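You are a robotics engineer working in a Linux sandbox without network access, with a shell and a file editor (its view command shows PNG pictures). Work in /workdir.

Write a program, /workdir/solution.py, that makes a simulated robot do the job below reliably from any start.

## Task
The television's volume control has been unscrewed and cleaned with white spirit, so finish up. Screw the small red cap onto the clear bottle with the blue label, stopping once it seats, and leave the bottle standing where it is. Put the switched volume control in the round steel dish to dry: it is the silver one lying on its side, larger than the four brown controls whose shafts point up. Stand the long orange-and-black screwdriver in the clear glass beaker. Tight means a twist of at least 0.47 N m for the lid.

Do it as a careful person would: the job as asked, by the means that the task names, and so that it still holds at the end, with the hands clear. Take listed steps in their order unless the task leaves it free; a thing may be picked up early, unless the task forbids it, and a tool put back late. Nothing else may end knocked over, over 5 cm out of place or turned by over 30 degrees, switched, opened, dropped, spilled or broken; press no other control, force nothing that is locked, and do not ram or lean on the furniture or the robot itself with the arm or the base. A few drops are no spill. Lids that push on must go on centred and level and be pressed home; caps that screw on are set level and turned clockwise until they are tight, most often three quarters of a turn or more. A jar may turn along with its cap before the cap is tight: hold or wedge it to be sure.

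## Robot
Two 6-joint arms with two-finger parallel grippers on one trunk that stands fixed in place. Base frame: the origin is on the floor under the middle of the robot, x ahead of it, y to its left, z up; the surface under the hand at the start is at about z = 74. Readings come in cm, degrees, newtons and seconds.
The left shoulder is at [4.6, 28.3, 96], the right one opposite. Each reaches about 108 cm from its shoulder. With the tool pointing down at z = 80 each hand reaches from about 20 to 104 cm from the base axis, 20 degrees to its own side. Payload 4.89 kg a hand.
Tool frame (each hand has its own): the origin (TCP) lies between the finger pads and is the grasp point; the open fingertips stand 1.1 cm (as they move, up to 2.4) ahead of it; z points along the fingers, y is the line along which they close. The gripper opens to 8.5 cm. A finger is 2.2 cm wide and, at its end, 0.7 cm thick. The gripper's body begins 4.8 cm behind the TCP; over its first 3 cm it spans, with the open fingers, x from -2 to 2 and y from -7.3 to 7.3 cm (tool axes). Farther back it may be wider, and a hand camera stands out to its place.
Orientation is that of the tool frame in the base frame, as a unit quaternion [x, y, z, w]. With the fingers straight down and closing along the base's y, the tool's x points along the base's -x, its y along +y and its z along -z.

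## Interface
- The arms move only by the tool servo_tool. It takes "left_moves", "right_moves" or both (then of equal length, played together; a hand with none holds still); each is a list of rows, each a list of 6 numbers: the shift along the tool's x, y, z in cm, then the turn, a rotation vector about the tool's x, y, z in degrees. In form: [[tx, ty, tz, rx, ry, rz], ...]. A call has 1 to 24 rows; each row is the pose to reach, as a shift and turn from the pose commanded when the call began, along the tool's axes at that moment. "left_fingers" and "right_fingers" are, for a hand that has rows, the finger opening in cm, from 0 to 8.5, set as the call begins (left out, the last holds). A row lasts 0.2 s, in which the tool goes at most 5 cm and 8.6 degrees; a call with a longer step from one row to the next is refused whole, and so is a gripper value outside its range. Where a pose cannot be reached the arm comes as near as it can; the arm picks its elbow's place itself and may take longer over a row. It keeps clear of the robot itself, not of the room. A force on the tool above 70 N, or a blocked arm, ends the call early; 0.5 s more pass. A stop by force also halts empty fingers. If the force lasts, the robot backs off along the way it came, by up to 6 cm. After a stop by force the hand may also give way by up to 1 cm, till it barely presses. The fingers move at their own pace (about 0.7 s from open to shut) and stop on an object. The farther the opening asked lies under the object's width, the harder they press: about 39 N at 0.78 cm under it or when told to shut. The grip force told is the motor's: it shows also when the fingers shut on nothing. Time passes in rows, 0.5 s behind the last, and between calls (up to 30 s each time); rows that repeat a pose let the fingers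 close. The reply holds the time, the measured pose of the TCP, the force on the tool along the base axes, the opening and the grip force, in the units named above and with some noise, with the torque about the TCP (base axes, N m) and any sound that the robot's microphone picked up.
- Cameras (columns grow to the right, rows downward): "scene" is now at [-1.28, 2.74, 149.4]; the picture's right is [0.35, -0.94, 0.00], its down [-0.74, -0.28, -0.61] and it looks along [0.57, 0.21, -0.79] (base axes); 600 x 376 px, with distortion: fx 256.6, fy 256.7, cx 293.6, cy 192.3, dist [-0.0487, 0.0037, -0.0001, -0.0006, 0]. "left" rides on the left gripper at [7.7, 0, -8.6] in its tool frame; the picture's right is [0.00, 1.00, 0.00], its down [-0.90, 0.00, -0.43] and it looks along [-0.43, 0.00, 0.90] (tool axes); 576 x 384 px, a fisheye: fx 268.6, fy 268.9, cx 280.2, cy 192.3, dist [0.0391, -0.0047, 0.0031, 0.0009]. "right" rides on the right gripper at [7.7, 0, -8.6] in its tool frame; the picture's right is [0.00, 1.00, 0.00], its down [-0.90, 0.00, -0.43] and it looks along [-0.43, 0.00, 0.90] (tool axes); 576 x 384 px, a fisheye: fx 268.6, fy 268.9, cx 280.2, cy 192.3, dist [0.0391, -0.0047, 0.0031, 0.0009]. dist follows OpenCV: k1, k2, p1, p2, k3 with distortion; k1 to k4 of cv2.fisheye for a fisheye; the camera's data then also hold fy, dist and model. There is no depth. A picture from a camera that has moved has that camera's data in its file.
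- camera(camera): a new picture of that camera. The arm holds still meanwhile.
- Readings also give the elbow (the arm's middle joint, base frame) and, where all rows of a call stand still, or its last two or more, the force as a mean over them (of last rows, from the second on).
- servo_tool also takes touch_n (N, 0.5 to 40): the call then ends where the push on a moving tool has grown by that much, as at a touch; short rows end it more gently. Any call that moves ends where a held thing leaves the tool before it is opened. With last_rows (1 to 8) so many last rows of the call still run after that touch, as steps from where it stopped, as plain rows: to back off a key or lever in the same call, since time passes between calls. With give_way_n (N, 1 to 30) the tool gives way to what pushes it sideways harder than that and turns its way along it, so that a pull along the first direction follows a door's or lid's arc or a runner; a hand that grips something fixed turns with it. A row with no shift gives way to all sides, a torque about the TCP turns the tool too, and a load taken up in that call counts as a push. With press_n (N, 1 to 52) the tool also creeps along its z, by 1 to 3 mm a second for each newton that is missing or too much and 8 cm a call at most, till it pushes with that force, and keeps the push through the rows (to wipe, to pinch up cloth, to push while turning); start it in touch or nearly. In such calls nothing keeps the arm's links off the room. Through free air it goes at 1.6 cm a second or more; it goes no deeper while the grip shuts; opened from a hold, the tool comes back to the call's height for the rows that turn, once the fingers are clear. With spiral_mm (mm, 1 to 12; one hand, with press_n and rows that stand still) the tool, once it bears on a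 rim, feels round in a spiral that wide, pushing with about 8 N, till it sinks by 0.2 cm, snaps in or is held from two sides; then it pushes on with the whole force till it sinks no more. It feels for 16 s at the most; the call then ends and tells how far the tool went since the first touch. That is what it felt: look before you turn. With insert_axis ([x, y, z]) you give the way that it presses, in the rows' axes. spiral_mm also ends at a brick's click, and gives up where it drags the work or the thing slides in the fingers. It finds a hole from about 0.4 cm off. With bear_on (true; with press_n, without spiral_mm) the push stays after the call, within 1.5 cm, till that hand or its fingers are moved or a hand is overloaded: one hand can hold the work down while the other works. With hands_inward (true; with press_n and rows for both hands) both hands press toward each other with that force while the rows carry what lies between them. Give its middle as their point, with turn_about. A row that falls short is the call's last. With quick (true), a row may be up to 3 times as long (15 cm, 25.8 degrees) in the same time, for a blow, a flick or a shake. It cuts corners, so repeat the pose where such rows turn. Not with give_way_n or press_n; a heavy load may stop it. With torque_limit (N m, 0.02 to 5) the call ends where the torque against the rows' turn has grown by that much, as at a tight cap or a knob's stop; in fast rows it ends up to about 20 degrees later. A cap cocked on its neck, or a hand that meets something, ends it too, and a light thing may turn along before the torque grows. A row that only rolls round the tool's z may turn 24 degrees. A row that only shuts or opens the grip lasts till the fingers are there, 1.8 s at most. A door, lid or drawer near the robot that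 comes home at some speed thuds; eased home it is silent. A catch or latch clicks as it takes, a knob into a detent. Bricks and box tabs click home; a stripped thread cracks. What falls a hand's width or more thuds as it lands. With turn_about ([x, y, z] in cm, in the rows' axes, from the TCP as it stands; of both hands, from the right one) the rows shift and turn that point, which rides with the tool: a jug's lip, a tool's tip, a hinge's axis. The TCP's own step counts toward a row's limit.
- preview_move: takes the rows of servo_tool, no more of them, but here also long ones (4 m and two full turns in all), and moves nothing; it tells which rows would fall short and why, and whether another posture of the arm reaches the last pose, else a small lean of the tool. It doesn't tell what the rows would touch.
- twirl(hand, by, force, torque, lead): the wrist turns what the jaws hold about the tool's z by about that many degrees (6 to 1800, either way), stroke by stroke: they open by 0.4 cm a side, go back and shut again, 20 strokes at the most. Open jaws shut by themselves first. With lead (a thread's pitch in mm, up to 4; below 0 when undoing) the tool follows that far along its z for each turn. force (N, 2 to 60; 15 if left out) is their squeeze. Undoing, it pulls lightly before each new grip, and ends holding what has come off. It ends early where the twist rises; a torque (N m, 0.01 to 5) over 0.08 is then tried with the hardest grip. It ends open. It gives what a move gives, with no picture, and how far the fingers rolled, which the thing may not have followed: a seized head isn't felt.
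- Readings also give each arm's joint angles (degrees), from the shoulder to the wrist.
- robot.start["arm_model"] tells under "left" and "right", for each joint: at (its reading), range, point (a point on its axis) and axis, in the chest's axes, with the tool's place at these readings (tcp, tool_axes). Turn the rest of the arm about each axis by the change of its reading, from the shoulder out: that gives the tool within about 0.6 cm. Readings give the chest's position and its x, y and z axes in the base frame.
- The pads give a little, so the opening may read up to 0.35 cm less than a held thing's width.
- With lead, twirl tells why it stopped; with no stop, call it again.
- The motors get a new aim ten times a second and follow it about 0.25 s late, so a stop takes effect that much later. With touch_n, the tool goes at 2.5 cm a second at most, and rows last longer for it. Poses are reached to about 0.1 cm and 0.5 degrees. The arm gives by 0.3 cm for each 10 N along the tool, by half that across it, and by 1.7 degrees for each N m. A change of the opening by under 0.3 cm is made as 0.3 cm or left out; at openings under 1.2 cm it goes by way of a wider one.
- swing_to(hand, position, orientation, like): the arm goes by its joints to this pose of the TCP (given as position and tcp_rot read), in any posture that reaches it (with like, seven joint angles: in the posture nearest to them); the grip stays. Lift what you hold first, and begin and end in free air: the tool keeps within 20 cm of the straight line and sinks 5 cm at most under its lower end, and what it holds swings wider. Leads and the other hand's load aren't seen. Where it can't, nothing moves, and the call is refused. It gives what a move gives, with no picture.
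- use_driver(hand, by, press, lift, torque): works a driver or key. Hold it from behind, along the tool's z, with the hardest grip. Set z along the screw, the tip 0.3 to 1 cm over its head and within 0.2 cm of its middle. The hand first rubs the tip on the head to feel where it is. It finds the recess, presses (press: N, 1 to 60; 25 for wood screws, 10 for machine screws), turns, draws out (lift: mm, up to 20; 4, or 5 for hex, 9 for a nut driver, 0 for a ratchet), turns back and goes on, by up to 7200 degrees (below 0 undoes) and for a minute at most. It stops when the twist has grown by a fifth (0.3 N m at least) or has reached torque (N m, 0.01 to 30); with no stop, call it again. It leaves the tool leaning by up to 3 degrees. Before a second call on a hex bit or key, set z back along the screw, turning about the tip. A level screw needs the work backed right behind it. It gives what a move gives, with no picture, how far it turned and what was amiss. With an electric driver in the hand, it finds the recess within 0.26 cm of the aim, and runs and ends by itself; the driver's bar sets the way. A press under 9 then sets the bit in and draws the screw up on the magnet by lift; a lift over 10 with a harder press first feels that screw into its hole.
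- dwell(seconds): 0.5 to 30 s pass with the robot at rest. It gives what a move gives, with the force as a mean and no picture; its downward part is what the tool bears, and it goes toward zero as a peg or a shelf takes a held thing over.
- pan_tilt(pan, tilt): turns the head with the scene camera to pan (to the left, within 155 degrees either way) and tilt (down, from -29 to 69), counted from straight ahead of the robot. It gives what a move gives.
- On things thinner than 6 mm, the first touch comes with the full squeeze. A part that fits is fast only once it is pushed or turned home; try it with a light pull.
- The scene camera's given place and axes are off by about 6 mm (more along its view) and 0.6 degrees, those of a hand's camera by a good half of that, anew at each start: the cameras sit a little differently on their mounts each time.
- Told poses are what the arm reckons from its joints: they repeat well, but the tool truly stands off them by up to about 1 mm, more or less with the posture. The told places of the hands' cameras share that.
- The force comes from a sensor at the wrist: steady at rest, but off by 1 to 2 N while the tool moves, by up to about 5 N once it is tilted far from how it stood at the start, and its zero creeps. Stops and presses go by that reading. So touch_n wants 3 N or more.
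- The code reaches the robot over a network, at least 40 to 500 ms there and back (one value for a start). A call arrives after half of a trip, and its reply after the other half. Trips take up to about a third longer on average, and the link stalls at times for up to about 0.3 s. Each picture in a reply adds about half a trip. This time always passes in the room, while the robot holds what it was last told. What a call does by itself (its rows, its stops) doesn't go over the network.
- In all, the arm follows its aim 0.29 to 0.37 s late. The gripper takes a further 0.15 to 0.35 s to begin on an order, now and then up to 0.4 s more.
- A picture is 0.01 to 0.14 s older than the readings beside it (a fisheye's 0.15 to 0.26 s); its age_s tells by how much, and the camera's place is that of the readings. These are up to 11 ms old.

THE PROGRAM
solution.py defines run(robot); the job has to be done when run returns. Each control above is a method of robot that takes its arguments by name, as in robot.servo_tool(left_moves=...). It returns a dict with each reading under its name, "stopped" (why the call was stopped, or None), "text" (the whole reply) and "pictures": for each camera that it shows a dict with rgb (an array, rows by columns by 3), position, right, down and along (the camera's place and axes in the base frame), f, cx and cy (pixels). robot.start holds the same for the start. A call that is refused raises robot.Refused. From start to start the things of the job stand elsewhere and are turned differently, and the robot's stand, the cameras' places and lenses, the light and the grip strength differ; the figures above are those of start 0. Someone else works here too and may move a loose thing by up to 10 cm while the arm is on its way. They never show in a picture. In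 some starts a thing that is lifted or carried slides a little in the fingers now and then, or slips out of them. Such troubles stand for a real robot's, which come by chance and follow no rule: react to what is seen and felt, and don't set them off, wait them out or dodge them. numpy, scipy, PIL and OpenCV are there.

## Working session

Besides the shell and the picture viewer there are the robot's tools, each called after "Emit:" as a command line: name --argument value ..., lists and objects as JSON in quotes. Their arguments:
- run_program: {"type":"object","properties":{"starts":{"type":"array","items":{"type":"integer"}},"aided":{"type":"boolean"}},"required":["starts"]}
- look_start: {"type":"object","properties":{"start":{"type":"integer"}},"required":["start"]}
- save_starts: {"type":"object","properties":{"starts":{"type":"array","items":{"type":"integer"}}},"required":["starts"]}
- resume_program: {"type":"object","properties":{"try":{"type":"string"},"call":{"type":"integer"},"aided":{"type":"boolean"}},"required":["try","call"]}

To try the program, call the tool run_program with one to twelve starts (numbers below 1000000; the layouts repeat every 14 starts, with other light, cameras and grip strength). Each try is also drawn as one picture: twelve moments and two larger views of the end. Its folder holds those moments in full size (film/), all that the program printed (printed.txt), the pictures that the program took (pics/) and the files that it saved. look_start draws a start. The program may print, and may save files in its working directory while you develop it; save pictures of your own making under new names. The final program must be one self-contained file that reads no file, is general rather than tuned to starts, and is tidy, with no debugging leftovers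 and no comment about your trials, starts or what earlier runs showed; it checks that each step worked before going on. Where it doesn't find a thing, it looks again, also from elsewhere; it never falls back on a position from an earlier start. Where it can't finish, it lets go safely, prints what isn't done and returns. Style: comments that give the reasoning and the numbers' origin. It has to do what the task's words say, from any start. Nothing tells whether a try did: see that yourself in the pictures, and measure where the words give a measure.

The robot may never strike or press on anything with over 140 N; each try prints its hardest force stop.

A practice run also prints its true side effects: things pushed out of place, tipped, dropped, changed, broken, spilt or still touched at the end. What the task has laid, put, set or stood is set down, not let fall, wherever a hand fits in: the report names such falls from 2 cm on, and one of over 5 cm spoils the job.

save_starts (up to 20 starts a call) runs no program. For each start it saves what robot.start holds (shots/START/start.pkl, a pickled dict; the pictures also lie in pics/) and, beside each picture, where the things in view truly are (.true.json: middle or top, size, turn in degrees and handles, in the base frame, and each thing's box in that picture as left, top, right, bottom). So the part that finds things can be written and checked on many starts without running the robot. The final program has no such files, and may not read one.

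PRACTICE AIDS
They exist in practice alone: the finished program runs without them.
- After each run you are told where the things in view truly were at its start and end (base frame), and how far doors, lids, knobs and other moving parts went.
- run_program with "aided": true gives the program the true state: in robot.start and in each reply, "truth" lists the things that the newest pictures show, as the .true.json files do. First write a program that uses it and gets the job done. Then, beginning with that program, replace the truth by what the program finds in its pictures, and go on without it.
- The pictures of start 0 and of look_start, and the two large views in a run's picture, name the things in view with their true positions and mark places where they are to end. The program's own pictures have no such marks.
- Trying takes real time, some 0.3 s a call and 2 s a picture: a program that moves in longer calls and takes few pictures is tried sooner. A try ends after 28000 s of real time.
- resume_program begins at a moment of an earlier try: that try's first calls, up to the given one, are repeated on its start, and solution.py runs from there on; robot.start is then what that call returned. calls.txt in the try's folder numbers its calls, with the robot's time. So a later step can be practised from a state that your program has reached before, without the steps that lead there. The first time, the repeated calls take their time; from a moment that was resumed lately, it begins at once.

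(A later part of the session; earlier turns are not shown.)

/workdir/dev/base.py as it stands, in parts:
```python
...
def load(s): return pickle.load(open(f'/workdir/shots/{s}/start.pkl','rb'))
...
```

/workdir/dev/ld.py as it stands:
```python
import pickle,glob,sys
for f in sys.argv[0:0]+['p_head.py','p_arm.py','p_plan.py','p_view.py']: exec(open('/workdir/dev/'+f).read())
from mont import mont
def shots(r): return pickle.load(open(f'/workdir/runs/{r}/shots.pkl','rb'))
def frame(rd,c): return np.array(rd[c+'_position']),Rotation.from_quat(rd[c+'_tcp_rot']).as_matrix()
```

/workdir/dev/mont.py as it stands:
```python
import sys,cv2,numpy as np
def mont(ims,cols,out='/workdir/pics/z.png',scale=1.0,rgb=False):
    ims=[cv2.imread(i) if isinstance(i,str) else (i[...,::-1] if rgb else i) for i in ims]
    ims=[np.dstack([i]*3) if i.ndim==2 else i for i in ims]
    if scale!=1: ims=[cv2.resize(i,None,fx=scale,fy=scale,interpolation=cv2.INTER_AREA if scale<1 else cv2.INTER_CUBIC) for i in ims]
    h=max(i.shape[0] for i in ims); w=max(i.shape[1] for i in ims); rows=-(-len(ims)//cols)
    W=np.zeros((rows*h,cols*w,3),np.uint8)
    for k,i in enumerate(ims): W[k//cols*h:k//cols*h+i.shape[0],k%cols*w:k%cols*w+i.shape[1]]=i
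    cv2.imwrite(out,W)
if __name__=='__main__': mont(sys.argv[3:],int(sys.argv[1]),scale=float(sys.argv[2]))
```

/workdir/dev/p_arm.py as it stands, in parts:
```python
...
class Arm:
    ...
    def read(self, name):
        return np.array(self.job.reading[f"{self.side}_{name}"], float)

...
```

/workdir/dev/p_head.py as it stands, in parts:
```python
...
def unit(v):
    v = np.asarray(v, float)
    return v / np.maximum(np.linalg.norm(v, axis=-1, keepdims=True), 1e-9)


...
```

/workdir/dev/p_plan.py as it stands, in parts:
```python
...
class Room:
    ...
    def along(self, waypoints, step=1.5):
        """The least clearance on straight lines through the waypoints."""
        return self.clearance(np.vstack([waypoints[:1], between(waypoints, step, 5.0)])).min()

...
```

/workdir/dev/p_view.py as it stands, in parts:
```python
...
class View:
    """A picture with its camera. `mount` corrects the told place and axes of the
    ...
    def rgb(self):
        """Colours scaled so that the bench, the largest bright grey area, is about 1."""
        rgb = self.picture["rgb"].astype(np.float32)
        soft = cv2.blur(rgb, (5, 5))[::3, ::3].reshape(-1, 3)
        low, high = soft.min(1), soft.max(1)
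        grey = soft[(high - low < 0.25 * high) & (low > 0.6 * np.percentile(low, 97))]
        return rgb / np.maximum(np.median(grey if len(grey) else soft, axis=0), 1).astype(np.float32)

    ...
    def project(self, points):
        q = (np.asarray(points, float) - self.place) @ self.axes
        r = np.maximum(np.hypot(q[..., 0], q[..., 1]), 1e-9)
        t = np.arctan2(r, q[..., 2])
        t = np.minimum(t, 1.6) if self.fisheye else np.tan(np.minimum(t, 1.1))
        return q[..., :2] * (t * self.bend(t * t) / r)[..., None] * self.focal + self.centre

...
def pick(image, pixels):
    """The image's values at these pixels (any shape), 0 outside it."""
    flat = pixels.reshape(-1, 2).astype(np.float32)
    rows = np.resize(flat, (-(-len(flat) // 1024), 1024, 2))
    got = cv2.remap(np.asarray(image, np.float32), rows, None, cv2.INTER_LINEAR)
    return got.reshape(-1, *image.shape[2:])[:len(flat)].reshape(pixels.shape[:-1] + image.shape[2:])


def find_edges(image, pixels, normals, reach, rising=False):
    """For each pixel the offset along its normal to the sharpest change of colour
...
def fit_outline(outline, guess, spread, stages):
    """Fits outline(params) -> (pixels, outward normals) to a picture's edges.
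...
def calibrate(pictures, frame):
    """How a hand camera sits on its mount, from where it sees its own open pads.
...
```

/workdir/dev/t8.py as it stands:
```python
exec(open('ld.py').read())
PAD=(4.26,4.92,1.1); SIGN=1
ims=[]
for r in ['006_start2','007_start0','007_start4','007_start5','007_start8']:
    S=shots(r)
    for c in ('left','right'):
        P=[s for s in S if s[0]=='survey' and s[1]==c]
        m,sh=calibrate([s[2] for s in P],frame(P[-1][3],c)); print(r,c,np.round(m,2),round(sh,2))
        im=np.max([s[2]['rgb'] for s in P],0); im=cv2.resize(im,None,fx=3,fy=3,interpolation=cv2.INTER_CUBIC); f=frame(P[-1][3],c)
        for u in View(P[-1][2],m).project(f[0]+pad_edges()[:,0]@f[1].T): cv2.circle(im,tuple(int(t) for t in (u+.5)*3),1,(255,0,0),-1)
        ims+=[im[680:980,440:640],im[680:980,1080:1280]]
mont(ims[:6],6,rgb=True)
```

```bash
cd /workdir/dev; cat x_all.py; cat base.py; ls ../runs ../runs/007_start0; ls ../shots/0 ../shots/0/pics; cat ../shots/0/pics/*scene.true.json | head -c 6000
```

```text
import pickle
NAMES={'lid':'cap','white spirit bottle':'bottle','switched volume control':'control','steel parts dish':'dish','cross screwdriver':'screwdriver','lab beaker':'beaker'}
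class Job:
    def __init__(s,robot):
        s.robot=robot; s.reading=robot.start; s.left=Arm(s,'left'); s.right=Arm(s,'right'); s.shots=[]; s.T={}; s.places={}; s.clutter=None; s.extra_posts=[]
        s.upd(robot.start); s.shots=[('start',c,robot.start['pictures'][c],s.rd(),dict(s.T)) for c in robot.start['pictures']]
    def rd(s): return {k:v for k,v in s.reading.items() if k not in('pictures','truth')}
    def upd(s,r):
        for t in r.get('truth',[]):
            if t['name'] in NAMES:
                n=NAMES[t['name']]; old=s.T.get(n); s.T[n]=t
                if old and apart(old['centre'],t['centre'])>1 : print('   moved',n,old['centre'],t['centre'],s.reading['t'])
                c=t['handles'][0] if n=='screwdriver' else t['centre']
                s.places[n]=np.array([c[0],c[1],t['yaw']])
            if t['name']=='volume shaft': s.T['shaft']=t
    def snap(s,c,tag):
        r=s.robot.camera(camera=c); s.upd(r); s.shots.append((tag,c,r['pictures'][c],s.rd(),dict(s.T)))
    def log(s,tag,a):
        r=s.reading
        print(tag,r['t'],'|',(r['stopped'] or '')[:90],'|',a.side,np.round(a.pose,1),a.read('force'),a.read('torque'),a.gap,a.read('gripper_force'),[l[:80] for l in r['text'].split('\n') if not l.startswith(('left','right','chest','head','t:','stopped'))])
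    def travel(s,arm,goal,without=(),load=(),**kw):
        way=Room(arm,without,load=load).route(arm.pose,arm.unwound(goal))
        if way is None: raise Trouble(f'no way {arm.pose} {goal}')
        st=arm.follow(between(way),**kw)
        if st: s.log('STOP',arm)
    def survey(s):
        for arm,poses in ((s.right,[(52,-30,100,0,-20),(58,-34,108,0,0),(74,-14,108,10,0)]),(s.left,[(60,14,100,0,-20),(60,22,108,0,0),(84,10,106,-10,5)])):
            for p in poses:
                s.travel(arm,np.array(p,float)); s.snap(arm.side,'survey')
            s.travel(arm,arm.home)
        s.snap('scene','survey')
    def grip(s,arm,name,grip,opening,squeeze):
        s.travel(arm,shifted(grip,7*UP),fingers=opening); s.snap(arm.side,'above '+name)
        arm.line(grip,1.0,touch_n=8); s.log('down',arm); arm.fingers(squeeze); s.log('grip',arm); s.snap(arm.side,'grip '+name)
        arm.line(shifted(grip,6*UP),1.0); s.log('lift',arm); s.snap(arm.side,'lift '+name); print('  ',s.T[name],s.T.get('shaft'))
    def cap(s):
        R,L=s.right,s.left; b=at_height(s.places['bottle'],BOTTLE_TOP)
        def on_cap(foot,h,lean): return pose_at(foot+UP*2.75-0.3*level(h),h,lean)
        s.travel(R,pose_at(b+UP*6-9*level(R.facing(b)),R.facing(b),20)); s.snap('right','bottle')
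        room=Room(R,('bottle','cap'),3.5); mid=R.facing(b)
        for lean in (25,30,35,40,45):
            if min(room.along([on_cap(b+UP*z,mid+38,lean),on_cap(b+UP*z,mid-38,lean)]) for z in (-2,5))>0: break
        c=at_height(s.places['cap'],TABLE); room=Room(R,('cap',),5.5)
        opts=[(min(room.along([on_cap(c,h,lean),on_cap(c+7*UP,h,lean)]),2.5)-0.005*abs(h-R.facing(c)),h) for h in R.facing(c)+np.arange(-120,121,10)]
        sc,h=max(opts); print('cap plan',lean,h,sc)
        s.grip(R,'cap',on_cap(c,h,lean),5.5,0)
        s.travel(R,on_cap(b+UP*3,mid+35,lean),without=('cap','bottle') if 0 else ('cap',)); s.snap('right','over neck')
        b=at_height(s.places['bottle'],BOTTLE_TOP)
        room=Room(L,('bottle','cap'),8.5)
        def hold(h,back=0): return pose_at(at_height(b,86.5)-(0.6+back)*level(h),h,65)
        opts=[(min(room.along([hold(h),hold(h,9)]),3)-0.01*abs(h+45),h) for h in np.arange(-85,20,5.)]
        sc,hh=max(opts); print('hold plan',hh,sc)
        s.travel(L,hold(hh,9),without=('cap',)); s.snap('left','prehold'); s.snap('right','prehold')
        L.line(hold(hh),1.0,touch_n=6); L.fingers(7.0); s.log('held',L); s.snap('right','over neck held')
        R.line(on_cap(b+UP*1.5,mid+35,lean),1.0); s.snap('right','near neck')
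        R.line(on_cap(b-UP*2.2,mid+35,lean),0.25,touch_n=4); s.log('touch',R); s.snap('right','on neck')
        def turn(by,n,still=0,**kw):
            p,A=R.frame; d=A.T@-UP
            R.send([[0,0,0,*(d*by*min(1,(i+1)/n))] for i in range(n+still)],turn_about=list(A.T@(0.3*level(R.pose[3]))),**kw)
        zero=R.read('torque')[2]; L.fingers(6.3); total=0; tw=0; near=False
        while tw<0.6 and total<720:
            left=R.pose[3]-(mid-35)
            if left<3:
                z=R.pose[2]; R.fingers(5.0); print('opened',R.pose[2],end=' '); R.line(on_cap(at_height(b,z-2.75),mid+35,lean)); print(R.pose[2],end=' '); R.fingers(5.0); print(R.pose[2],end=' '); zero=R.read('torque')[2]; R.fingers(0); s.log('regrip',R); continue
            if not near:
                h=R.pose[3]; turn(left,int(np.ceil(left/3.5)),2,press_n=6,insert_axis=list(R.frame[1].T@-UP),torque_limit=0.25); total+=h-R.pose[3]; tw=R.read('torque')[2]-zero; near=bool(s.reading['stopped']) or tw>0.15; print(f'[{total:.0f} {tw:.2f} {R.pose[2]:.2f}]',end=''); continue
            by=min(left,np.clip((0.63-tw)/0.05,2,7))
            turn(by,int(np.ceil(by/4)),3,press_n=6,insert_axis=list(R.frame[1].T@-UP)); total+=by; tw=R.read('torque')[2]-zero; print(f'({total:.0f} {tw:.2f} {R.pose[2]:.2f})',end='')
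        s.log('tight',R); R.fingers(5.5); s.snap('right','tight'); R.line(shifted(R.pose,4*UP)); s.snap('right','capped')
        L.fingers(8.5); L.line(hold(hh,9),1.0); print(s.T['cap'],s.T['bottle']); s.snap('right','capped')
        s.travel(R,R.home,without=('cap',)); s.travel(L,L.home,without=('cap',))
    def control(s):
        c=s.places['control']; L=s.left; best=[]
        look=at_height(c,92); look[0]=min(look[0]+2,96)
        for lean in range(0,50,10):
            p=pose_at(look+UP*lean*0,L.facing(c),lean)
            for dz in (0,6,12):
                if Room(L).clearance(shifted(p,dz*UP))[0]>2: break
            else: continue
            s.travel(L,shifted(p,dz*UP),without=('cap',)); s.snap('left','control'); break
        c=s.places['control']; body=at_height(c,TABLE)-0.2*level(c[2])
        for arm in (s.left,s.right):
            room=Room(arm,('control','cap'),6.5)
            for k in range(4):
              for dh in (0,-10,10,-20,20):
                for lean in range(-20,50,10):
                    h=c[2]+90*k+dh; t=np.radians(lean)
                    g=arm.unwound(pose_at(body+UP*(0.25+2.3*np.cos(t)+1.1*abs(np.sin(t)))-1.3*np.sin(t)*level(h),h,lean))
                    fr=room.along([g,shifted(g,7*UP)])
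                    best.append((min(fr,2.5)-0.02*abs(lean)-0.04*abs(dh)-1.2*(k%2)-(arm is s.right)*0.5-0.002*abs(g[3]),len(best),arm,g,k,dh,fr))
        sc,_,arm,g,k,dh,fr=max(best); print('control plan',arm.side,np.round(g,1),k,dh,fr)
        if arm is s.right: s.travel(L,L.home,without=('cap',))
        s.grip(arm,'control',g,7.5 if k%2 else 6.0,0)
        d=s.places['dish']; room=Room(arm,('control','cap'),6.0); opts=[]
        for h in range(-180,180,15):
            p=arm.unwound(pose_at(at_height(d,g[2]+1.4)-1.3*np.sin(np.radians(g[4]))*level(h),h,g[4])); opts.append((min(room.along([p,shifted(p,10*UP)]),2.5)-0.005*abs(p[3]-g[3]),len(opts),p))
        p=max(opts)[2]; print('dish plan',max(opts))
        s.travel(arm,shifted(p,10*UP),without=('cap','control'),load=[(0,0,1.2,2.6)]); s.snap(arm.side,'over dish')
        arm.line(shifted(p,1.5*UP)); arm.line(shifted(p,-0.8*UP),0.25,touch_n=3); s.log('touch',arm); arm.fingers(arm.gap+1.6); s.snap(arm.side,'put')
        arm.line(shifted(p,12*UP)); s.snap(arm.side,'in dish'); print(s.T['control'],s.T.get('shaft')); arm.fingers(8.5)
        s.travel(arm,arm.home,without=('cap','control'))
    def driver(s):
        arm=s.right; d=s.places['screwdriver']; k=s.places['beaker']
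        s.travel(arm,pose_at(at_height(k,106)+4*level(0),0,0),without=('cap','control')); s.snap('right','beaker')
        s.travel(arm,pose_at(at_height(d,104)+4*level(0),0,0),without=('cap','control')); s.snap('right','driver')
        d=s.places['screwdriver']; k=s.places['beaker']
        handle=at_height(d,TABLE+1.45); tip=handle+DRIVER_TIP*level(d[2])-1.2*UP; best=[]
        def put(tipl,g,sign,h,tilt,place):
            p=pose_at((0,0,0),h,g[4]+sign*(90-DRIVER_SLOPE-tilt))
            return arm.unwound(shifted(p,place-tool_axes(p)@tipl))
        for arm in (s.right,):
            r1=Room(arm,('screwdriver','cap','control'),5.5); r2=Room(arm,('screwdriver','cap','control'),5.0)
            for sign in (1,-1):
                for lam in (0,10,20,30,40,-10):
                    lean=-sign*lam; t=np.radians(lean); h=d[2]+(180 if sign>0 else 0)
                    g=arm.unwound(pose_at(at_height(d,TABLE+0.25+2.3*np.cos(t)+1.1*abs(np.sin(t)))-1.2*np.sin(t)*level(h),h,lean))
                    f1=r1.along([g,shifted(g,7*UP)])
                    if f1<0: continue
                    tipl=tool_axes(g).T@(tip-g[:3])
                    for h in range(-180,180,20):
                        away=sign*level(h); foot=at_height(k,TABLE+0.5)-0.6*away
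                        w=[put(tipl,g,sign,h,12,at_height(k,BEAKER_TOP+2.5)),put(tipl,g,sign,h,12,foot),put(tipl,g,sign,h,14,foot)]
                        w.append(backed(w[-1],7))
                        f2=r2.along(w)
                        best.append((min(f1,2.5)+min(f2,2)-0.02*abs(lam-30)-0.004*abs(wrap(h-arm.facing(k)))-0.3*(sign<0),len(best),arm,g,w,tipl,f1,f2))
        sc,_,arm,g,w,tipl,f1,f2=max(best); print('driver plan',np.round(g,1),np.round(w,1),f1,f2)
        s.grip(arm,'screwdriver',g,5.5,0)
        load=[(*(tipl*t),1.7 if t<0.4 else 0.6) for t in np.linspace(-0.2,1,9)]
        s.travel(arm,w[0],without=('cap','control','screwdriver'),load=load); s.snap('right','over beaker'); s.snap('scene','over beaker'); s.snap('left','over beaker'); print(s.T['screwdriver'])
        arm.line(shifted(w[1],1.5*UP),1.0,touch_n=4); s.log('in',arm); arm.line(shifted(w[1],-1.0*UP),0.2,touch_n=3); s.log('touch',arm); s.snap('right','floor')
        dz=arm.pose[2]-w[1][2]+0.05
        arm.follow(between([arm.pose,shifted(w[2],dz*UP)],0.4,2)); s.log('lean',arm); s.snap('right','leaned'); print(s.T['screwdriver'])
        arm.fingers(5.0); s.log('open',arm); arm.line(w[3],1.0); s.snap('right','stood'); print(s.T['screwdriver'],s.T['beaker'])
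        arm.line(shifted(w[3],8*UP),2.0); s.snap('right','stood'); arm.fingers(8.5)
        s.travel(arm,arm.home,without=('cap','control','screwdriver')); s.snap('scene','end'); s.snap('right','end'); s.snap('left','end'); print(s.T['screwdriver'],s.T['beaker'])
def run(robot):
    j=Job(robot)
    try:
        j.survey(); j.cap(); j.control(); j.driver()
    finally:
        pickle.dump(j.shots,open('shots.pkl','wb'))
import numpy as np, cv2, pickle, json
from scipy.spatial.transform import Rotation as Rot
TABLE=74.0
def unit(v):
    v=np.asarray(v,float); return v/np.linalg.norm(v,axis=-1,keepdims=True)
def tool_axes(heading, lean, spin=0.0):
    return (Rot.from_euler('z',heading,degrees=True)*Rot.from_euler('y',180-lean,degrees=True)*Rot.from_euler('z',spin,degrees=True)).as_matrix()
class View:
    def __init__(s,p):
        s.rgb=np.asarray(p['rgb']); s.pos=np.array(p['position'],float)
        s.R=Rot.from_matrix(np.array([p['right'],p['down'],p['along']],float).T).as_matrix()
        s.f=np.array([p['f'],p.get('fy',p['f'])]); s.c=np.array([p['cx'],p['cy']]); s.dist=np.array(p['dist'],float); s.fish=p['model']=='fisheye'
    def project(s,P):
        q=(np.asarray(P,float)-s.pos)@s.R
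        r=np.maximum(np.hypot(q[...,0],q[...,1]),1e-9); k=s.dist
        if s.fish:
            t=np.arctan2(r,q[...,2]); t2=t*t
            d=t*(1+t2*(k[0]+t2*(k[1]+t2*(k[2]+t2*k[3]))))
            xy=q[...,:2]*(d/r)[...,None]
        else:
            z=np.maximum(q[...,2],1e-3); x=q[...,0]/z; y=q[...,1]/z; r2=np.minimum(x*x+y*y,4)
            g=1+r2*(k[0]+r2*(k[1]+r2*k[4]))
            xy=np.stack([x*g+2*k[2]*x*y+k[3]*(r2+2*x*x),y*g+k[2]*(r2+2*y*y)+2*k[3]*x*y],-1)
        return xy*s.f+s.c
    def rays(s,uv):
        uv=np.asarray(uv,float); xy=(uv-s.c)/s.f; k=s.dist
        if s.fish:
            d=np.maximum(np.linalg.norm(xy,axis=-1),1e-9); t=d.copy()
            for _ in range(8):
                t2=t*t; t=d/(1+t2*(k[0]+t2*(k[1]+t2*(k[2]+t2*k[3]))))
            q=np.concatenate([xy*(np.sin(t)/d)[...,None],np.cos(t)[...,None]],-1)
        else:
            u=xy.copy()
            for _ in range(8):
                r2=(u*u).sum(-1,keepdims=True); u=xy/(1+r2*(k[0]+r2*k[1]))
            q=unit(np.concatenate([u,np.ones_like(u[...,:1])],-1))
        return q@s.R.T
    def on_plane(s,uv,z):
        d=s.rays(uv); return s.pos+d*((z-s.pos[2])/d[...,2])[...,None]
    def sample(s,img,P):
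        uv=s.project(P).astype(np.float32); sh=uv.shape[:-1]
        uv=uv.reshape(-1,sh[-1],2)
        o=cv2.remap(img,uv[...,0],uv[...,1],cv2.INTER_LINEAR)
        return o.reshape(sh+img.shape[2:])
def grid(x0,x1,y0,y1,z,step):
    X,Y=np.meshgrid(np.arange(x1,x0,-step),np.arange(y1,y0,-step),indexing='ij')
    return np.stack([X,Y,np.full_like(X,z)],-1)
class Kin:
    def __init__(s,model,chest,axes):
        A=np.array(axes,float).T; c=np.array(chest,float)
        s.idx=[i for i,a in enumerate(model['axis']) if np.linalg.norm(a)>0.5]
        s.at=np.array(model['at'])[s.idx]; s.rng=np.array(model['range'])[s.idx]
        s.pt=np.array(model['point'])[s.idx]@A.T+c; s.ax=unit(np.array(model['axis'])[s.idx]@A.T)
        s.tcp=A@model['tcp']+c; s.R=Rot.from_matrix(A@np.array(model['tool_axes']).T).as_matrix()
    def fk(s,q):
        R=np.eye(3); t=np.zeros(3); pts=[];axs=[]
        for p,a,d in zip(s.pt,s.ax,np.radians(q-s.at)):
            pts.append(R@p+t); axs.append(R@a)
            Q=cv2.Rodrigues(a*d)[0]; t=t+R@(p-Q@p); R=R@Q
        return R@s.tcp+t,R@s.R,np.array(pts),np.array(axs)
    def ik(s,p,R,q):
        q=np.array(q,float)
        for _ in range(40):
            p0,R0,pts,axs=s.fk(q)
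            e=np.concatenate([p-p0,20*cv2.Rodrigues(R@R0.T)[0].ravel()])
            if np.linalg.norm(e)<0.02: return q if ((q>s.rng[:,0])&(q<s.rng[:,1])).all() else None
            J=np.vstack([np.cross(axs,p0-pts).T,20*axs.T])
            d=np.degrees(np.linalg.solve(J.T@J+0.3*np.eye(6),J.T@e))
            q+=d*min(1,20/np.abs(d).max()); q[2]=max(q[2],1)
        return None
def load(s): return pickle.load(open(f'/workdir/shots/{s}/start.pkl','rb'))
def truth(s):
    T={}
    for c in ['scene','left','right']:
        for t in json.load(open(f'/workdir/shots/{s}/pics/000_{c}.true.json'))['things']: T[t['name']]=t
    return T
../runs:
002_start1
003_start1
004_start1
005_start1
006_start2
007_start0
007_start4
007_start5
007_start8
008_start0
009_start0

../runs/007_start0:
calls.txt
film
film.png
pics
printed.txt
shots.pkl
solution.py
../shots/0:
pics
start.pkl

../shots/0/pics:
000_left.json
000_left.png
000_left.true.json
000_right.json
000_right.png
000_right.true.json
000_scene.json
000_scene.png
000_scene.true.json
{"time_s": 0.0, "things": [{"name": "white spirit bottle", "centre": [87.2, -12.2, 86.1], "size": [7.6, 7.6, 24.3], "yaw": 24.0, "tilt": 0, "foot_top_z": [74.0, 98.3], "box": [390, 103, 426, 160]}, {"name": "switched volume control", "centre": [79.4, 8.9, 75.2], "size": [4.0, 3.6, 2.4], "yaw": -129.0, "tilt": 0, "foot_top_z": [74.0, 76.4], "box": [341, 148, 352, 157]}, {"name": "steel parts dish", "centre": [62.7, 25.1, 76.1], "size": [15.0, 14.6, 4.2], "yaw": -175.0, "tilt": 0, "foot_top_z": [74.0, 78.2], "box": [276, 151, 316, 182]}, {"name": "cross screwdriver", "centre": [57.9, -10.6, 75.5], "size": [20.4, 3.4, 3.1], "yaw": 96.0, "tilt": 0, "foot_top_z": [74.0, 77.1], "handles": [[58.5, -16.2, 75.5]], "box": [357, 200, 418, 216]}, {"name": "lab beaker",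 "centre": [73.8, -13.6, 78.7], "size": [7.5, 7.1, 9.5], "yaw": 88.0, "tilt": 0, "foot_top_z": [74.0, 83.5], "box": [389, 154, 418, 185]}]}
```

```bash
cd /workdir/dev; sed -i 's/SIGN=1/SIGN=-1/' t8.py; time python3 t8.py
```

```text
006_start2 left [-0.07 -0.09 -0.69  0.07  0.01  0.16] 0.84
006_start2 right [-0.07  0.23 -0.26  0.07 -0.01  0.01] 0.83
007_start0 left [-0.07  0.19  0.01  0.09 -0.    0.01] 0.83
007_start0 right [-0.26 -0.1  -0.59  0.05 -0.03 -0.06] 0.84
007_start4 left [ 0.35  0.16 -0.08  0.08  0.01  0.26] 0.81
007_start4 right [ 0.2   0.08  0.08  0.03  0.02 -0.16] 0.83
007_start5 left [ 0.2   0.32 -0.44  0.07 -0.01  0.37] 0.83
007_start5 right [-0.  0.  0. -0. -0.  0.] 0.47
007_start8 left [ 0.19 -0.16 -0.24  0.06 -0.01  0.53] 0.84
007_start8 right [-0.03  0.08 -0.85  0.04  0.02 -0.04] 0.84
real	0m5.109s
user	0m4.974s
sys	0m0.234s
```

View /workdir/pics/z.png

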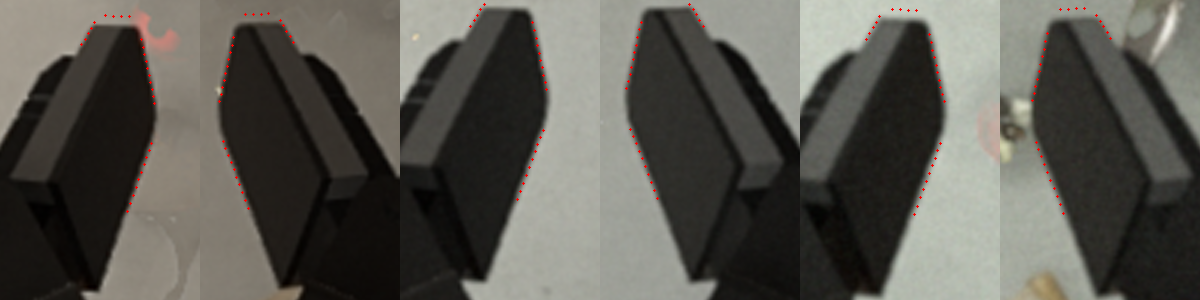

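```bash
cd /workdir/dev; cat > t9.py <<'E'
exec(open('ld.py').read())
SIGN=-1
import sys
def pad_edges():
    inner, outer, tip, w1, w2, tip2 = PAD
    points = []
    for s in (1, -1):
        corners = np.array([(w1, s * outer, tip - 1.0), (w1, s * outer, tip), (w1, s * inner, tip),
                            (-w2, s * inner, tip), (-w2, s * inner, tip - 3.2)])[::s]
        for a, b, n in zip(corners[:-1], corners[1:], (5, 4, 10, 10)[::s]):
            points += [(a + t * (b - a), a + (t + 0.01) * (b - a)) for t in np.linspace(0.2, 0.8, n)]
    return np.array(points)
PAD=np.array((4.26,4.92,1.0,1.1,1.1,0))
D=[]
for s in range(20):
    st=pickle.load(open(f'../shots/{s}/start.pkl','rb'))
    for c in ('left','right'):
        m,sh=calibrate([st['pictures'][c]],frame(st,c)); print(s,c,np.round(m,2),round(sh,2),st[c+'_finger_gap'])
        D.append((st['pictures'][c],frame(st,c),m,sh))
M=np.array([d[2] for d in D if d[3]>0.7]); print(M.mean(0),M.std(0),len(M))
pickle.dump(D,open('/tmp/D.pkl','wb'))
ims=[]
for p,f,m,sh in D[:6]:
    im=cv2.resize(np.clip(View(p).rgb*300,0,255).astype(np.uint8),None,fx=5,fy=5,interpolation=cv2.INTER_CUBIC)
    U=View(p,m).project(f[0]+pad_edges()[:,0]@f[1].T)
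    for u in U: cv2.circle(im,tuple(int(t) for t in (u+.5)*5),1,(255,0,0),-1)
    a=(U[:29].min(0)*5).astype(int); ims+=[im[a[1]-30:a[1]+520,a[0]-60:a[0]+280]]
mont(ims[:4],4,rgb=True)
E
python3 t9.py
```

```text
0 left [-0.12  0.15 -0.18  0.04 -0.2  -0.91] 0.67 8.53
0 right [-0.24 -0.07 -0.72  0.04  0.   -0.01] 0.74 8.53
1 left [-0.26  0.22  0.44  0.03 -0.06 -1.19] 0.67 8.51
1 right [-0.06  0.12  0.37  0.03  0.02  0.09] 0.76 8.51
2 left [-0.04 -0.04 -0.73  0.09 -0.04 -0.02] 0.62 8.53
2 right [-0.08  0.24 -0.33  0.1  -0.03 -0.04] 0.83 8.53
3 left [-0.26  0.19  0.09  0.04  0.01  0.27] 0.71 8.53
3 right [ 0.25  0.58 -0.1   0.04  0.06  0.04] 0.83 8.53
4 left [ 0.32  0.12 -0.23  0.01 -0.08 -0.66] 0.69 8.53
4 right [ 0.19  0.07 -0.03  0.02  0.    0.06] 0.76 8.53
5 left [ 0.17  0.22 -0.56  0.01 -0.06 -0.56] 0.69 8.51
5 right [-0.05  0.24 -0.16  0.19  0.   -0.22] 0.84 8.51
6 left [-0.37  0.15 -0.67  0.04  0.03 -0.03] 0.78 8.53
6 right [-0.24  0.18  0.36  0.08  0.03  0.4 ] 0.79 8.53
7 left [-0.17  0.26 -0.01  0.05 -0.04 -0.72] 0.67 8.53
7 right [ 0.05  0.17  0.67  0.02  0.03 -0.04] 0.79 8.53
8 left [ 0.19 -0.23 -0.34  0.03 -0.06 -0.32] 0.6 8.52
8 right [-0.06  0.15 -0.91  0.05  0.05  0.14] 0.81 8.52
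9 left [ 0.27  0.08 -0.11  0.04  0.03  0.49] 0.69 8.51
9 right [ 0.28  0.17  0.09  0.12 -0.04  0.1 ] 0.81 8.51
10 left [-0.28  0.36 -0.02 -0.02  0.05  0.07] 0.76 8.53
10 right [ 0.21 -0.45  0.33  0.09  0.    0.26] 0.84 8.53
11 left [ 0.25  0.09  0.31  0.03 -0.03 -0.65] 0.66 8.51
11 right [ 0.19 -0.14 -0.98  0.12  0.02  0.29] 0.62 8.51
12 left [ 0.11 -0.39 -0.36 -0.03 -0.02 -0.23] 0.62 8.51
12 right [-0.05  0.08 -0.16  0.15  0.01 -0.22] 0.83 8.51
13 left [-0.1  -0.23 -0.1   0.01 -0.12 -2.53] 0.48 8.53
13 right [ 0.35 -0.01 -0.68  0.01  0.05 -0.06] 0.69 8.53
14 left [ 0.41 -0.06 -0.68  0.02 -0.13 -1.05] 0.67 8.51
14 right [ 0.44 -0.21 -0.07  0.09  0.07  0.09] 0.79 8.51
15 left [-0.22 -0.14  0.81  0.06  0.01 -0.22] 0.72 8.51
15 right [ 0.27  0.05 -0.08  0.06  0.01  0.74] 0.67 8.51
16 left [-0.1   0.16 -0.91 -0.01 -0.02 -0.02] 0.47 8.52
16 right [ 0.15  0.12 -0.33  0.06 -0.01  0.09] 0.81 8.52
17 left [-0.33  0.   -0.73  0.09 -0.03  0.12] 0.72 8.51
17 right [-0.35 -0.16 -0.35  0.12 -0.01 -0.11] 0.81 8.51
18 left [-0.18  0.4   0.59  0.04  0.04 -0.12] 0.78 8.52
18 right [ 0.02  0.35 -0.54  0.07  0.03  0.28] 0.72 8.52
19 left [-0.17  0.08 -0.18  0.1  -0.05 -0.29] 0.76 8.51
19 right [ 0.32  0.15 -0.08  0.08  0.01 -0.01] 0.74 8.51
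[-0.04310564  0.11563656 -0.08641975  0.07105403  0.01276841  0.02939439] [0.22850473 0.21326727 0.4437434  0.0449905  0.03011131 0.17055206] 24
```

View /workdir/pics/z.png

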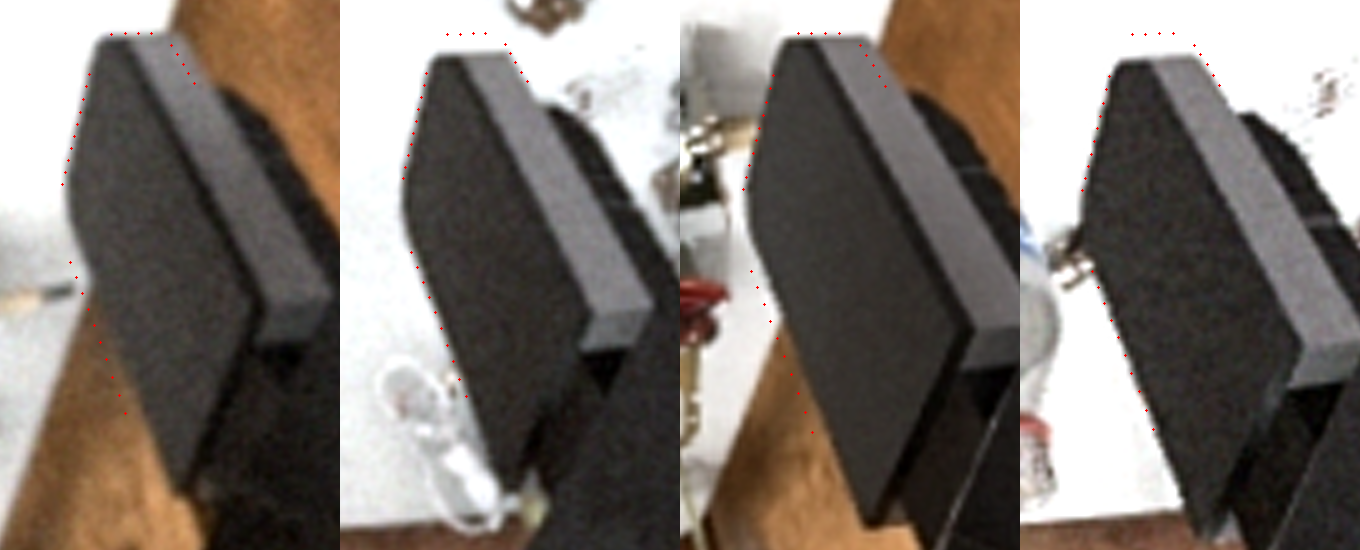

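```bash
cd /workdir/dev; cat > t9.py <<'E'
exec(open('ld.py').read())
import sys
def segs(G):
    inner, outer, tip, w1, w2, tip2, inner2 = G
    return [((w1,outer,tip-0.7),(w1,outer,tip-0.15),4),((w1,outer-0.15,tip),(w1,inner+0.2,tip),3),((0.7,inner,tip2),(-0.7,inner,tip2),8),((-w2,inner2,tip-0.5),(-w2,inner2,tip-3.0),8)]
def pts(G):
    out=[]
    for s in (1,-1):
        for a,b,n in segs(G):
            a=np.array(a)*(1,s,1); b=np.array(b)*(1,s,1)
            out+=[(a+t*(b-a),a+(t+0.01*s)*(b-a)) for t in np.linspace(0,1,n)]
    return np.array(out)
def outl(p,f,m,G):
    px=View(p,m).project(f[0]+pts(G)@f[1].T); w=unit(px[:,1]-px[:,0]); return px[:,0],-np.stack([w[:,1],-w[:,0]],-1)
D=[]
for p,f,m,sh in pickle.load(open('/tmp/D.pkl','rb')):
    if abs(m[5])<0.5 and sh>0.68: D.append([p,f,np.array([*m[:3],0,0,0]),np.minimum(View(p).rgb.mean(2),1.1)])
PAD=(4.26,4.92,1.0); SIGN=-1
for r in ['006_start2','007_start0','007_start4','007_start5','007_start8']:
    S=shots(r)
    for c in ('left','right'):
        P=[s for s in S if s[0]=='survey' and s[1]==c]
        m,sh=calibrate([s[2] for s in P],frame(P[-1][3],c))
        if sh>.7 and c=='left': D.append([P[-1][2],frame(P[-1][3],c),np.array([*m[:3],0,0,0]),np.minimum(np.max([View(s[2]).rgb.mean(2) for s in P],0),1.1)])
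G=np.array([4.26,4.92,0.9,1.1,1.1,0.9,4.26]); G0=G.copy()
for reach in (6,4,3,2,2):
    T=[]
    for p,f,m,im in D:
        px,n=outl(p,f,m,G); o,sh=find_edges(im,px,n,reach,True); t=px+o[:,None]*n
        T.append((t,n,np.clip(sh/0.08-1,0,1)*(pick(im,t+3*n)>0.75)))
    def res(x):
        g=x[:7]; M=x[7:].reshape(-1,4); r=[(g-G0)*[30,3,0.5,30,0.5,0.5,3],[(g[2]-g[5])*10]]
        for (p,f,_,im),m,(t,n,w) in zip(D,M,T):
            r+=[((outl(p,f,[*m[:3],0,0,m[3]],g)[0]-t)*n).sum(1)*w,0.2*m/[0.25,0.25,0.45,0.3]]
        return np.concatenate(r)
    x=least_squares(res,np.concatenate([G]+[d[2][[0,1,2,5]] for d in D]),loss='soft_l1',f_scale=0.4,max_nfev=8)
    G=x.x[:7]; M=x.x[7:].reshape(-1,4)
    for d,m in zip(D,M): d[2]=np.array([*m[:3],0,0,m[3]])
    print(np.round(G,3),np.round(M.mean(0),2),np.round(M.std(0),2),len(M),np.sqrt(np.mean(x.fun**2)))
R=x.fun[8:].reshape(len(D),-1)[:,:46]; print(np.round(R.mean(0),1)); print(np.round(R.std(0),1))
ims=[]
for p,f,m,sh in D[:6]:
    im=cv2.resize(np.clip(View(p).rgb*230,0,255).astype(np.uint8),None,fx=5,fy=5,interpolation=cv2.INTER_CUBIC)
    U=outl(p,f,m,G)[0]
    for u in U: cv2.circle(im,tuple(int(t) for t in (u+.5)*5),1,(255,0,0),-1)
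    a=(U[:23].min(0)*5).astype(int); ims+=[im[a[1]-30:a[1]+520,a[0]-60:a[0]+280]]
mont(ims[:4],4,rgb=True)
E
time python3 t9.py
```

```text
[4.23  4.963 0.822 1.024 1.097 0.916 4.273] [ 0.    0.11 -0.15  0.  ] [0.23 0.2  0.43 0.  ] 31 0.7302188576581509
[4.251 4.946 0.777 1.095 1.149 1.001 4.318] [ 0.01  0.07 -0.16  0.04] [0.23 0.2  0.43 0.18] 31 0.39229759064699704
[4.256 4.996 0.996 1.099 1.186 1.136 4.371] [ 0.01 -0.05 -0.08  0.05] [0.23 0.21 0.44 0.19] 31 0.3107050302883368
[4.255 5.012 1.015 1.099 1.193 1.117 4.386] [ 0.01 -0.06 -0.1   0.05] [0.23 0.21 0.44 0.2 ] 31 0.20825314027681158
[4.255 5.011 1.015 1.099 1.19  1.117 4.384] [ 0.01 -0.06 -0.1   0.05] [0.23 0.21 0.44 0.2 ] 31 0.2127696939893541
[-0.  -0.  -0.   0.  -0.  -0.   0.2 -0.   0.  -0.1 -0.1 -0.1 -0.  -0.1
  0.2 -0.  -0.   0.   0.  -0.   0.   0.  -0.  -0.1  0.   0.   0.  -0.1
 -0.1  0.  -0.1 -0.1 -0.1  0.   0.   0.  -0.   0.4  0.1 -0.  -0.  -0.1
  0.  -0.1 -0.  -0.1]
[0.1 0.1 0.1 0.1 0.1 0.1 0.1 0.2 0.1 0.2 0.2 0.3 0.1 0.1 0.3 0.1 0.1 0.1
 0.1 0.3 0.1 0.1 0.2 0.3 0.1 0.1 0.1 0.3 0.3 0.3 0.3 0.2 0.3 0.1 0.2 0.2
 0.3 0.3 0.1 0.2 0.2 0.3 0.1 0.3 0.1 0.1]
real	0m43.227s
user	0m45.468s
sys	0m0.364s
```

View /workdir/pics/z.png

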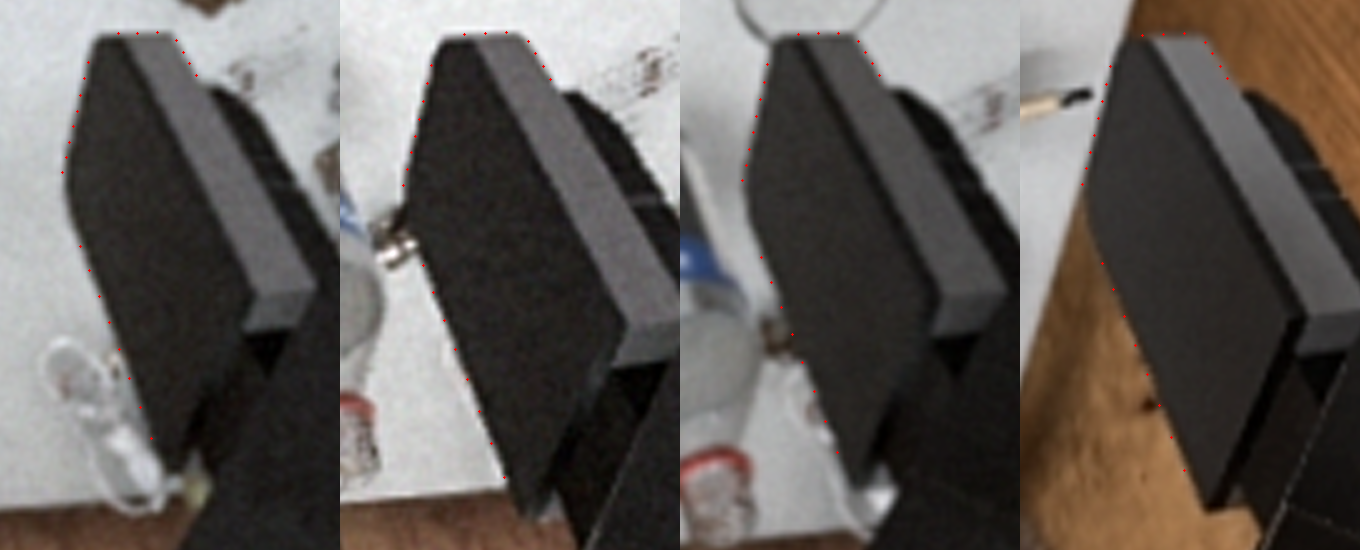

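```bash
cd /workdir/dev; python3 - <<'E'
s=open('p_view.py').read()
i=s.index('def pad_edges')
s=s[:i]+'''def pad_edges():
    """Points on the four edges of each open pad that stand out against the bench (tool
    frame, measured in the pictures), each with a second point a little farther along."""
    edges = [((1.1, 5.0, 0.3), (1.1, 5.0, 0.85), 4), ((1.1, 4.85, 1.01), (1.1, 4.45, 1.01), 3),
             ((0.7, 4.255, 1.11), (-0.7, 4.255, 1.11), 8), ((-1.19, 4.38, 0.5), (-1.19, 4.38, -2.0), 8)]
    return np.array([[(a + u * np.subtract(b, a)) * (1, s, 1) for u in (t, t + 0.01 * s)]
                     for s in (1, -1) for a, b, n in edges for t in np.linspace(0, 1, n)])


def calibrate(pictures, frame):
    """How a hand camera sits on its mount, from where it sees its own open pads.
    `frame` is the tool's place and axes in the last picture."""
    # The fingers stay put while the background changes: the brightest of all shows them best.
    image = np.minimum(np.max([View(p).rgb.mean(2) for p in pictures], axis=0), 1.0)
    points = frame[0] + pad_edges() @ frame[1].T

    def outline(mount):
        pixels = View(pictures[-1], mount).project(points)
        way = unit(pixels[:, 1] - pixels[:, 0])
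        return pixels[:, 0], np.stack([-way[:, 1], way[:, 0]], -1)

    def contrast(mount):
        pixels, normals = outline(mount)
        return np.mean(pick(image, pixels + 2.5 * normals) - pick(image, pixels - 2.5 * normals))

    steps = np.arange(-0.75, 0.76, 0.15)
    rough = max(((x, y, 1.6 * z, 0, 0, 0) for x in steps for y in steps for z in steps), key=contrast)
    stages = [(image, reach, True, 0.05) for reach in (5, 3, 2)]
    return fit_outline(outline, rough, np.array([0.3, 0.3, 0.3, 0.02, 0.02, 0.3]), stages)
'''
open('p_view.py','w').write(s)
E
cat > t8.py <<'E'
exec(open('ld.py').read())
for r in ['006_start2','007_start0','007_start4','007_start5','007_start8']:
    S=shots(r)
    for c in ('left','right'):
        P=[s for s in S if s[0]=='survey' and s[1]==c]
        m,sh=calibrate([s[2] for s in P],frame(P[-1][3],c)); print(r,c,np.round(m,2),round(sh,2))
S=shots('007_start5')
mont([s[2]['rgb'] for s in S if s[0] in('survey','start')][:12],3,rgb=True)
print([(s[0],s[1]) for s in S])
E
python3 t8.py
```

```text
006_start2 left [-0.07 -0.21 -0.74  0.   -0.    0.23] 1.0
006_start2 right [-0.07  0.1  -0.29 -0.   -0.    0.01] 1.0
007_start0 left [-0.  0.  0. -0. -0.  0.] 0.24
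007_start0 right [-0.28 -0.23 -0.63 -0.    0.   -0.21] 1.0
007_start4 left [ 0.36  0.03 -0.11  0.    0.    0.22] 0.98
007_start4 right [ 0.21 -0.07  0.07 -0.    0.   -0.15] 1.0
007_start5 left [ 0.19  0.18 -0.46  0.    0.    0.16] 1.0
007_start5 right [-0.  0.  0.  0. -0.  0.] 0.54
007_start8 left [ 0.18 -0.28 -0.28  0.    0.    0.43] 1.0
007_start8 right [-0.03 -0.05 -0.89 -0.    0.    0.01] 1.0
[('start', 'scene'), ('start', 'left'), ('start', 'right'), ('survey', 'right'), ('survey', 'right'), ('survey', 'right'), ('survey', 'left'), ('survey', 'left'), ('survey', 'left'), ('survey', 'scene'), ('bottle', 'right'), ('above cap', 'right'), ('grip cap', 'right'), ('lift cap', 'right'), ('over neck', 'right'), ('prehold', 'left'), ('prehold', 'right'), ('over neck held', 'right'), ('near neck', 'right'), ('on neck', 'right'), ('tight', 'right'), ('capped', 'right'), ('capped', 'right'), ('control', 'left'), ('above control', 'left'), ('grip control', 'left'), ('lift control', 'left'), ('over dish', 'left'), ('put', 'left'), ('in dish', 'left'), ('beaker', 'right'), ('driver', 'right'), ('above screwdriver', 'right'), ('grip screwdriver', 'right'), ('lift screwdriver', 'right'), ('over beaker', 'right'), ('over beaker', 'scene'), ('over beaker', 'left'), ('floor', 'right'), ('leaned', 'right'), ('stood', 'right'), ('stood', 'right'), ('end', 'scene'), ('end', 'right'), ('end', 'left')]
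```

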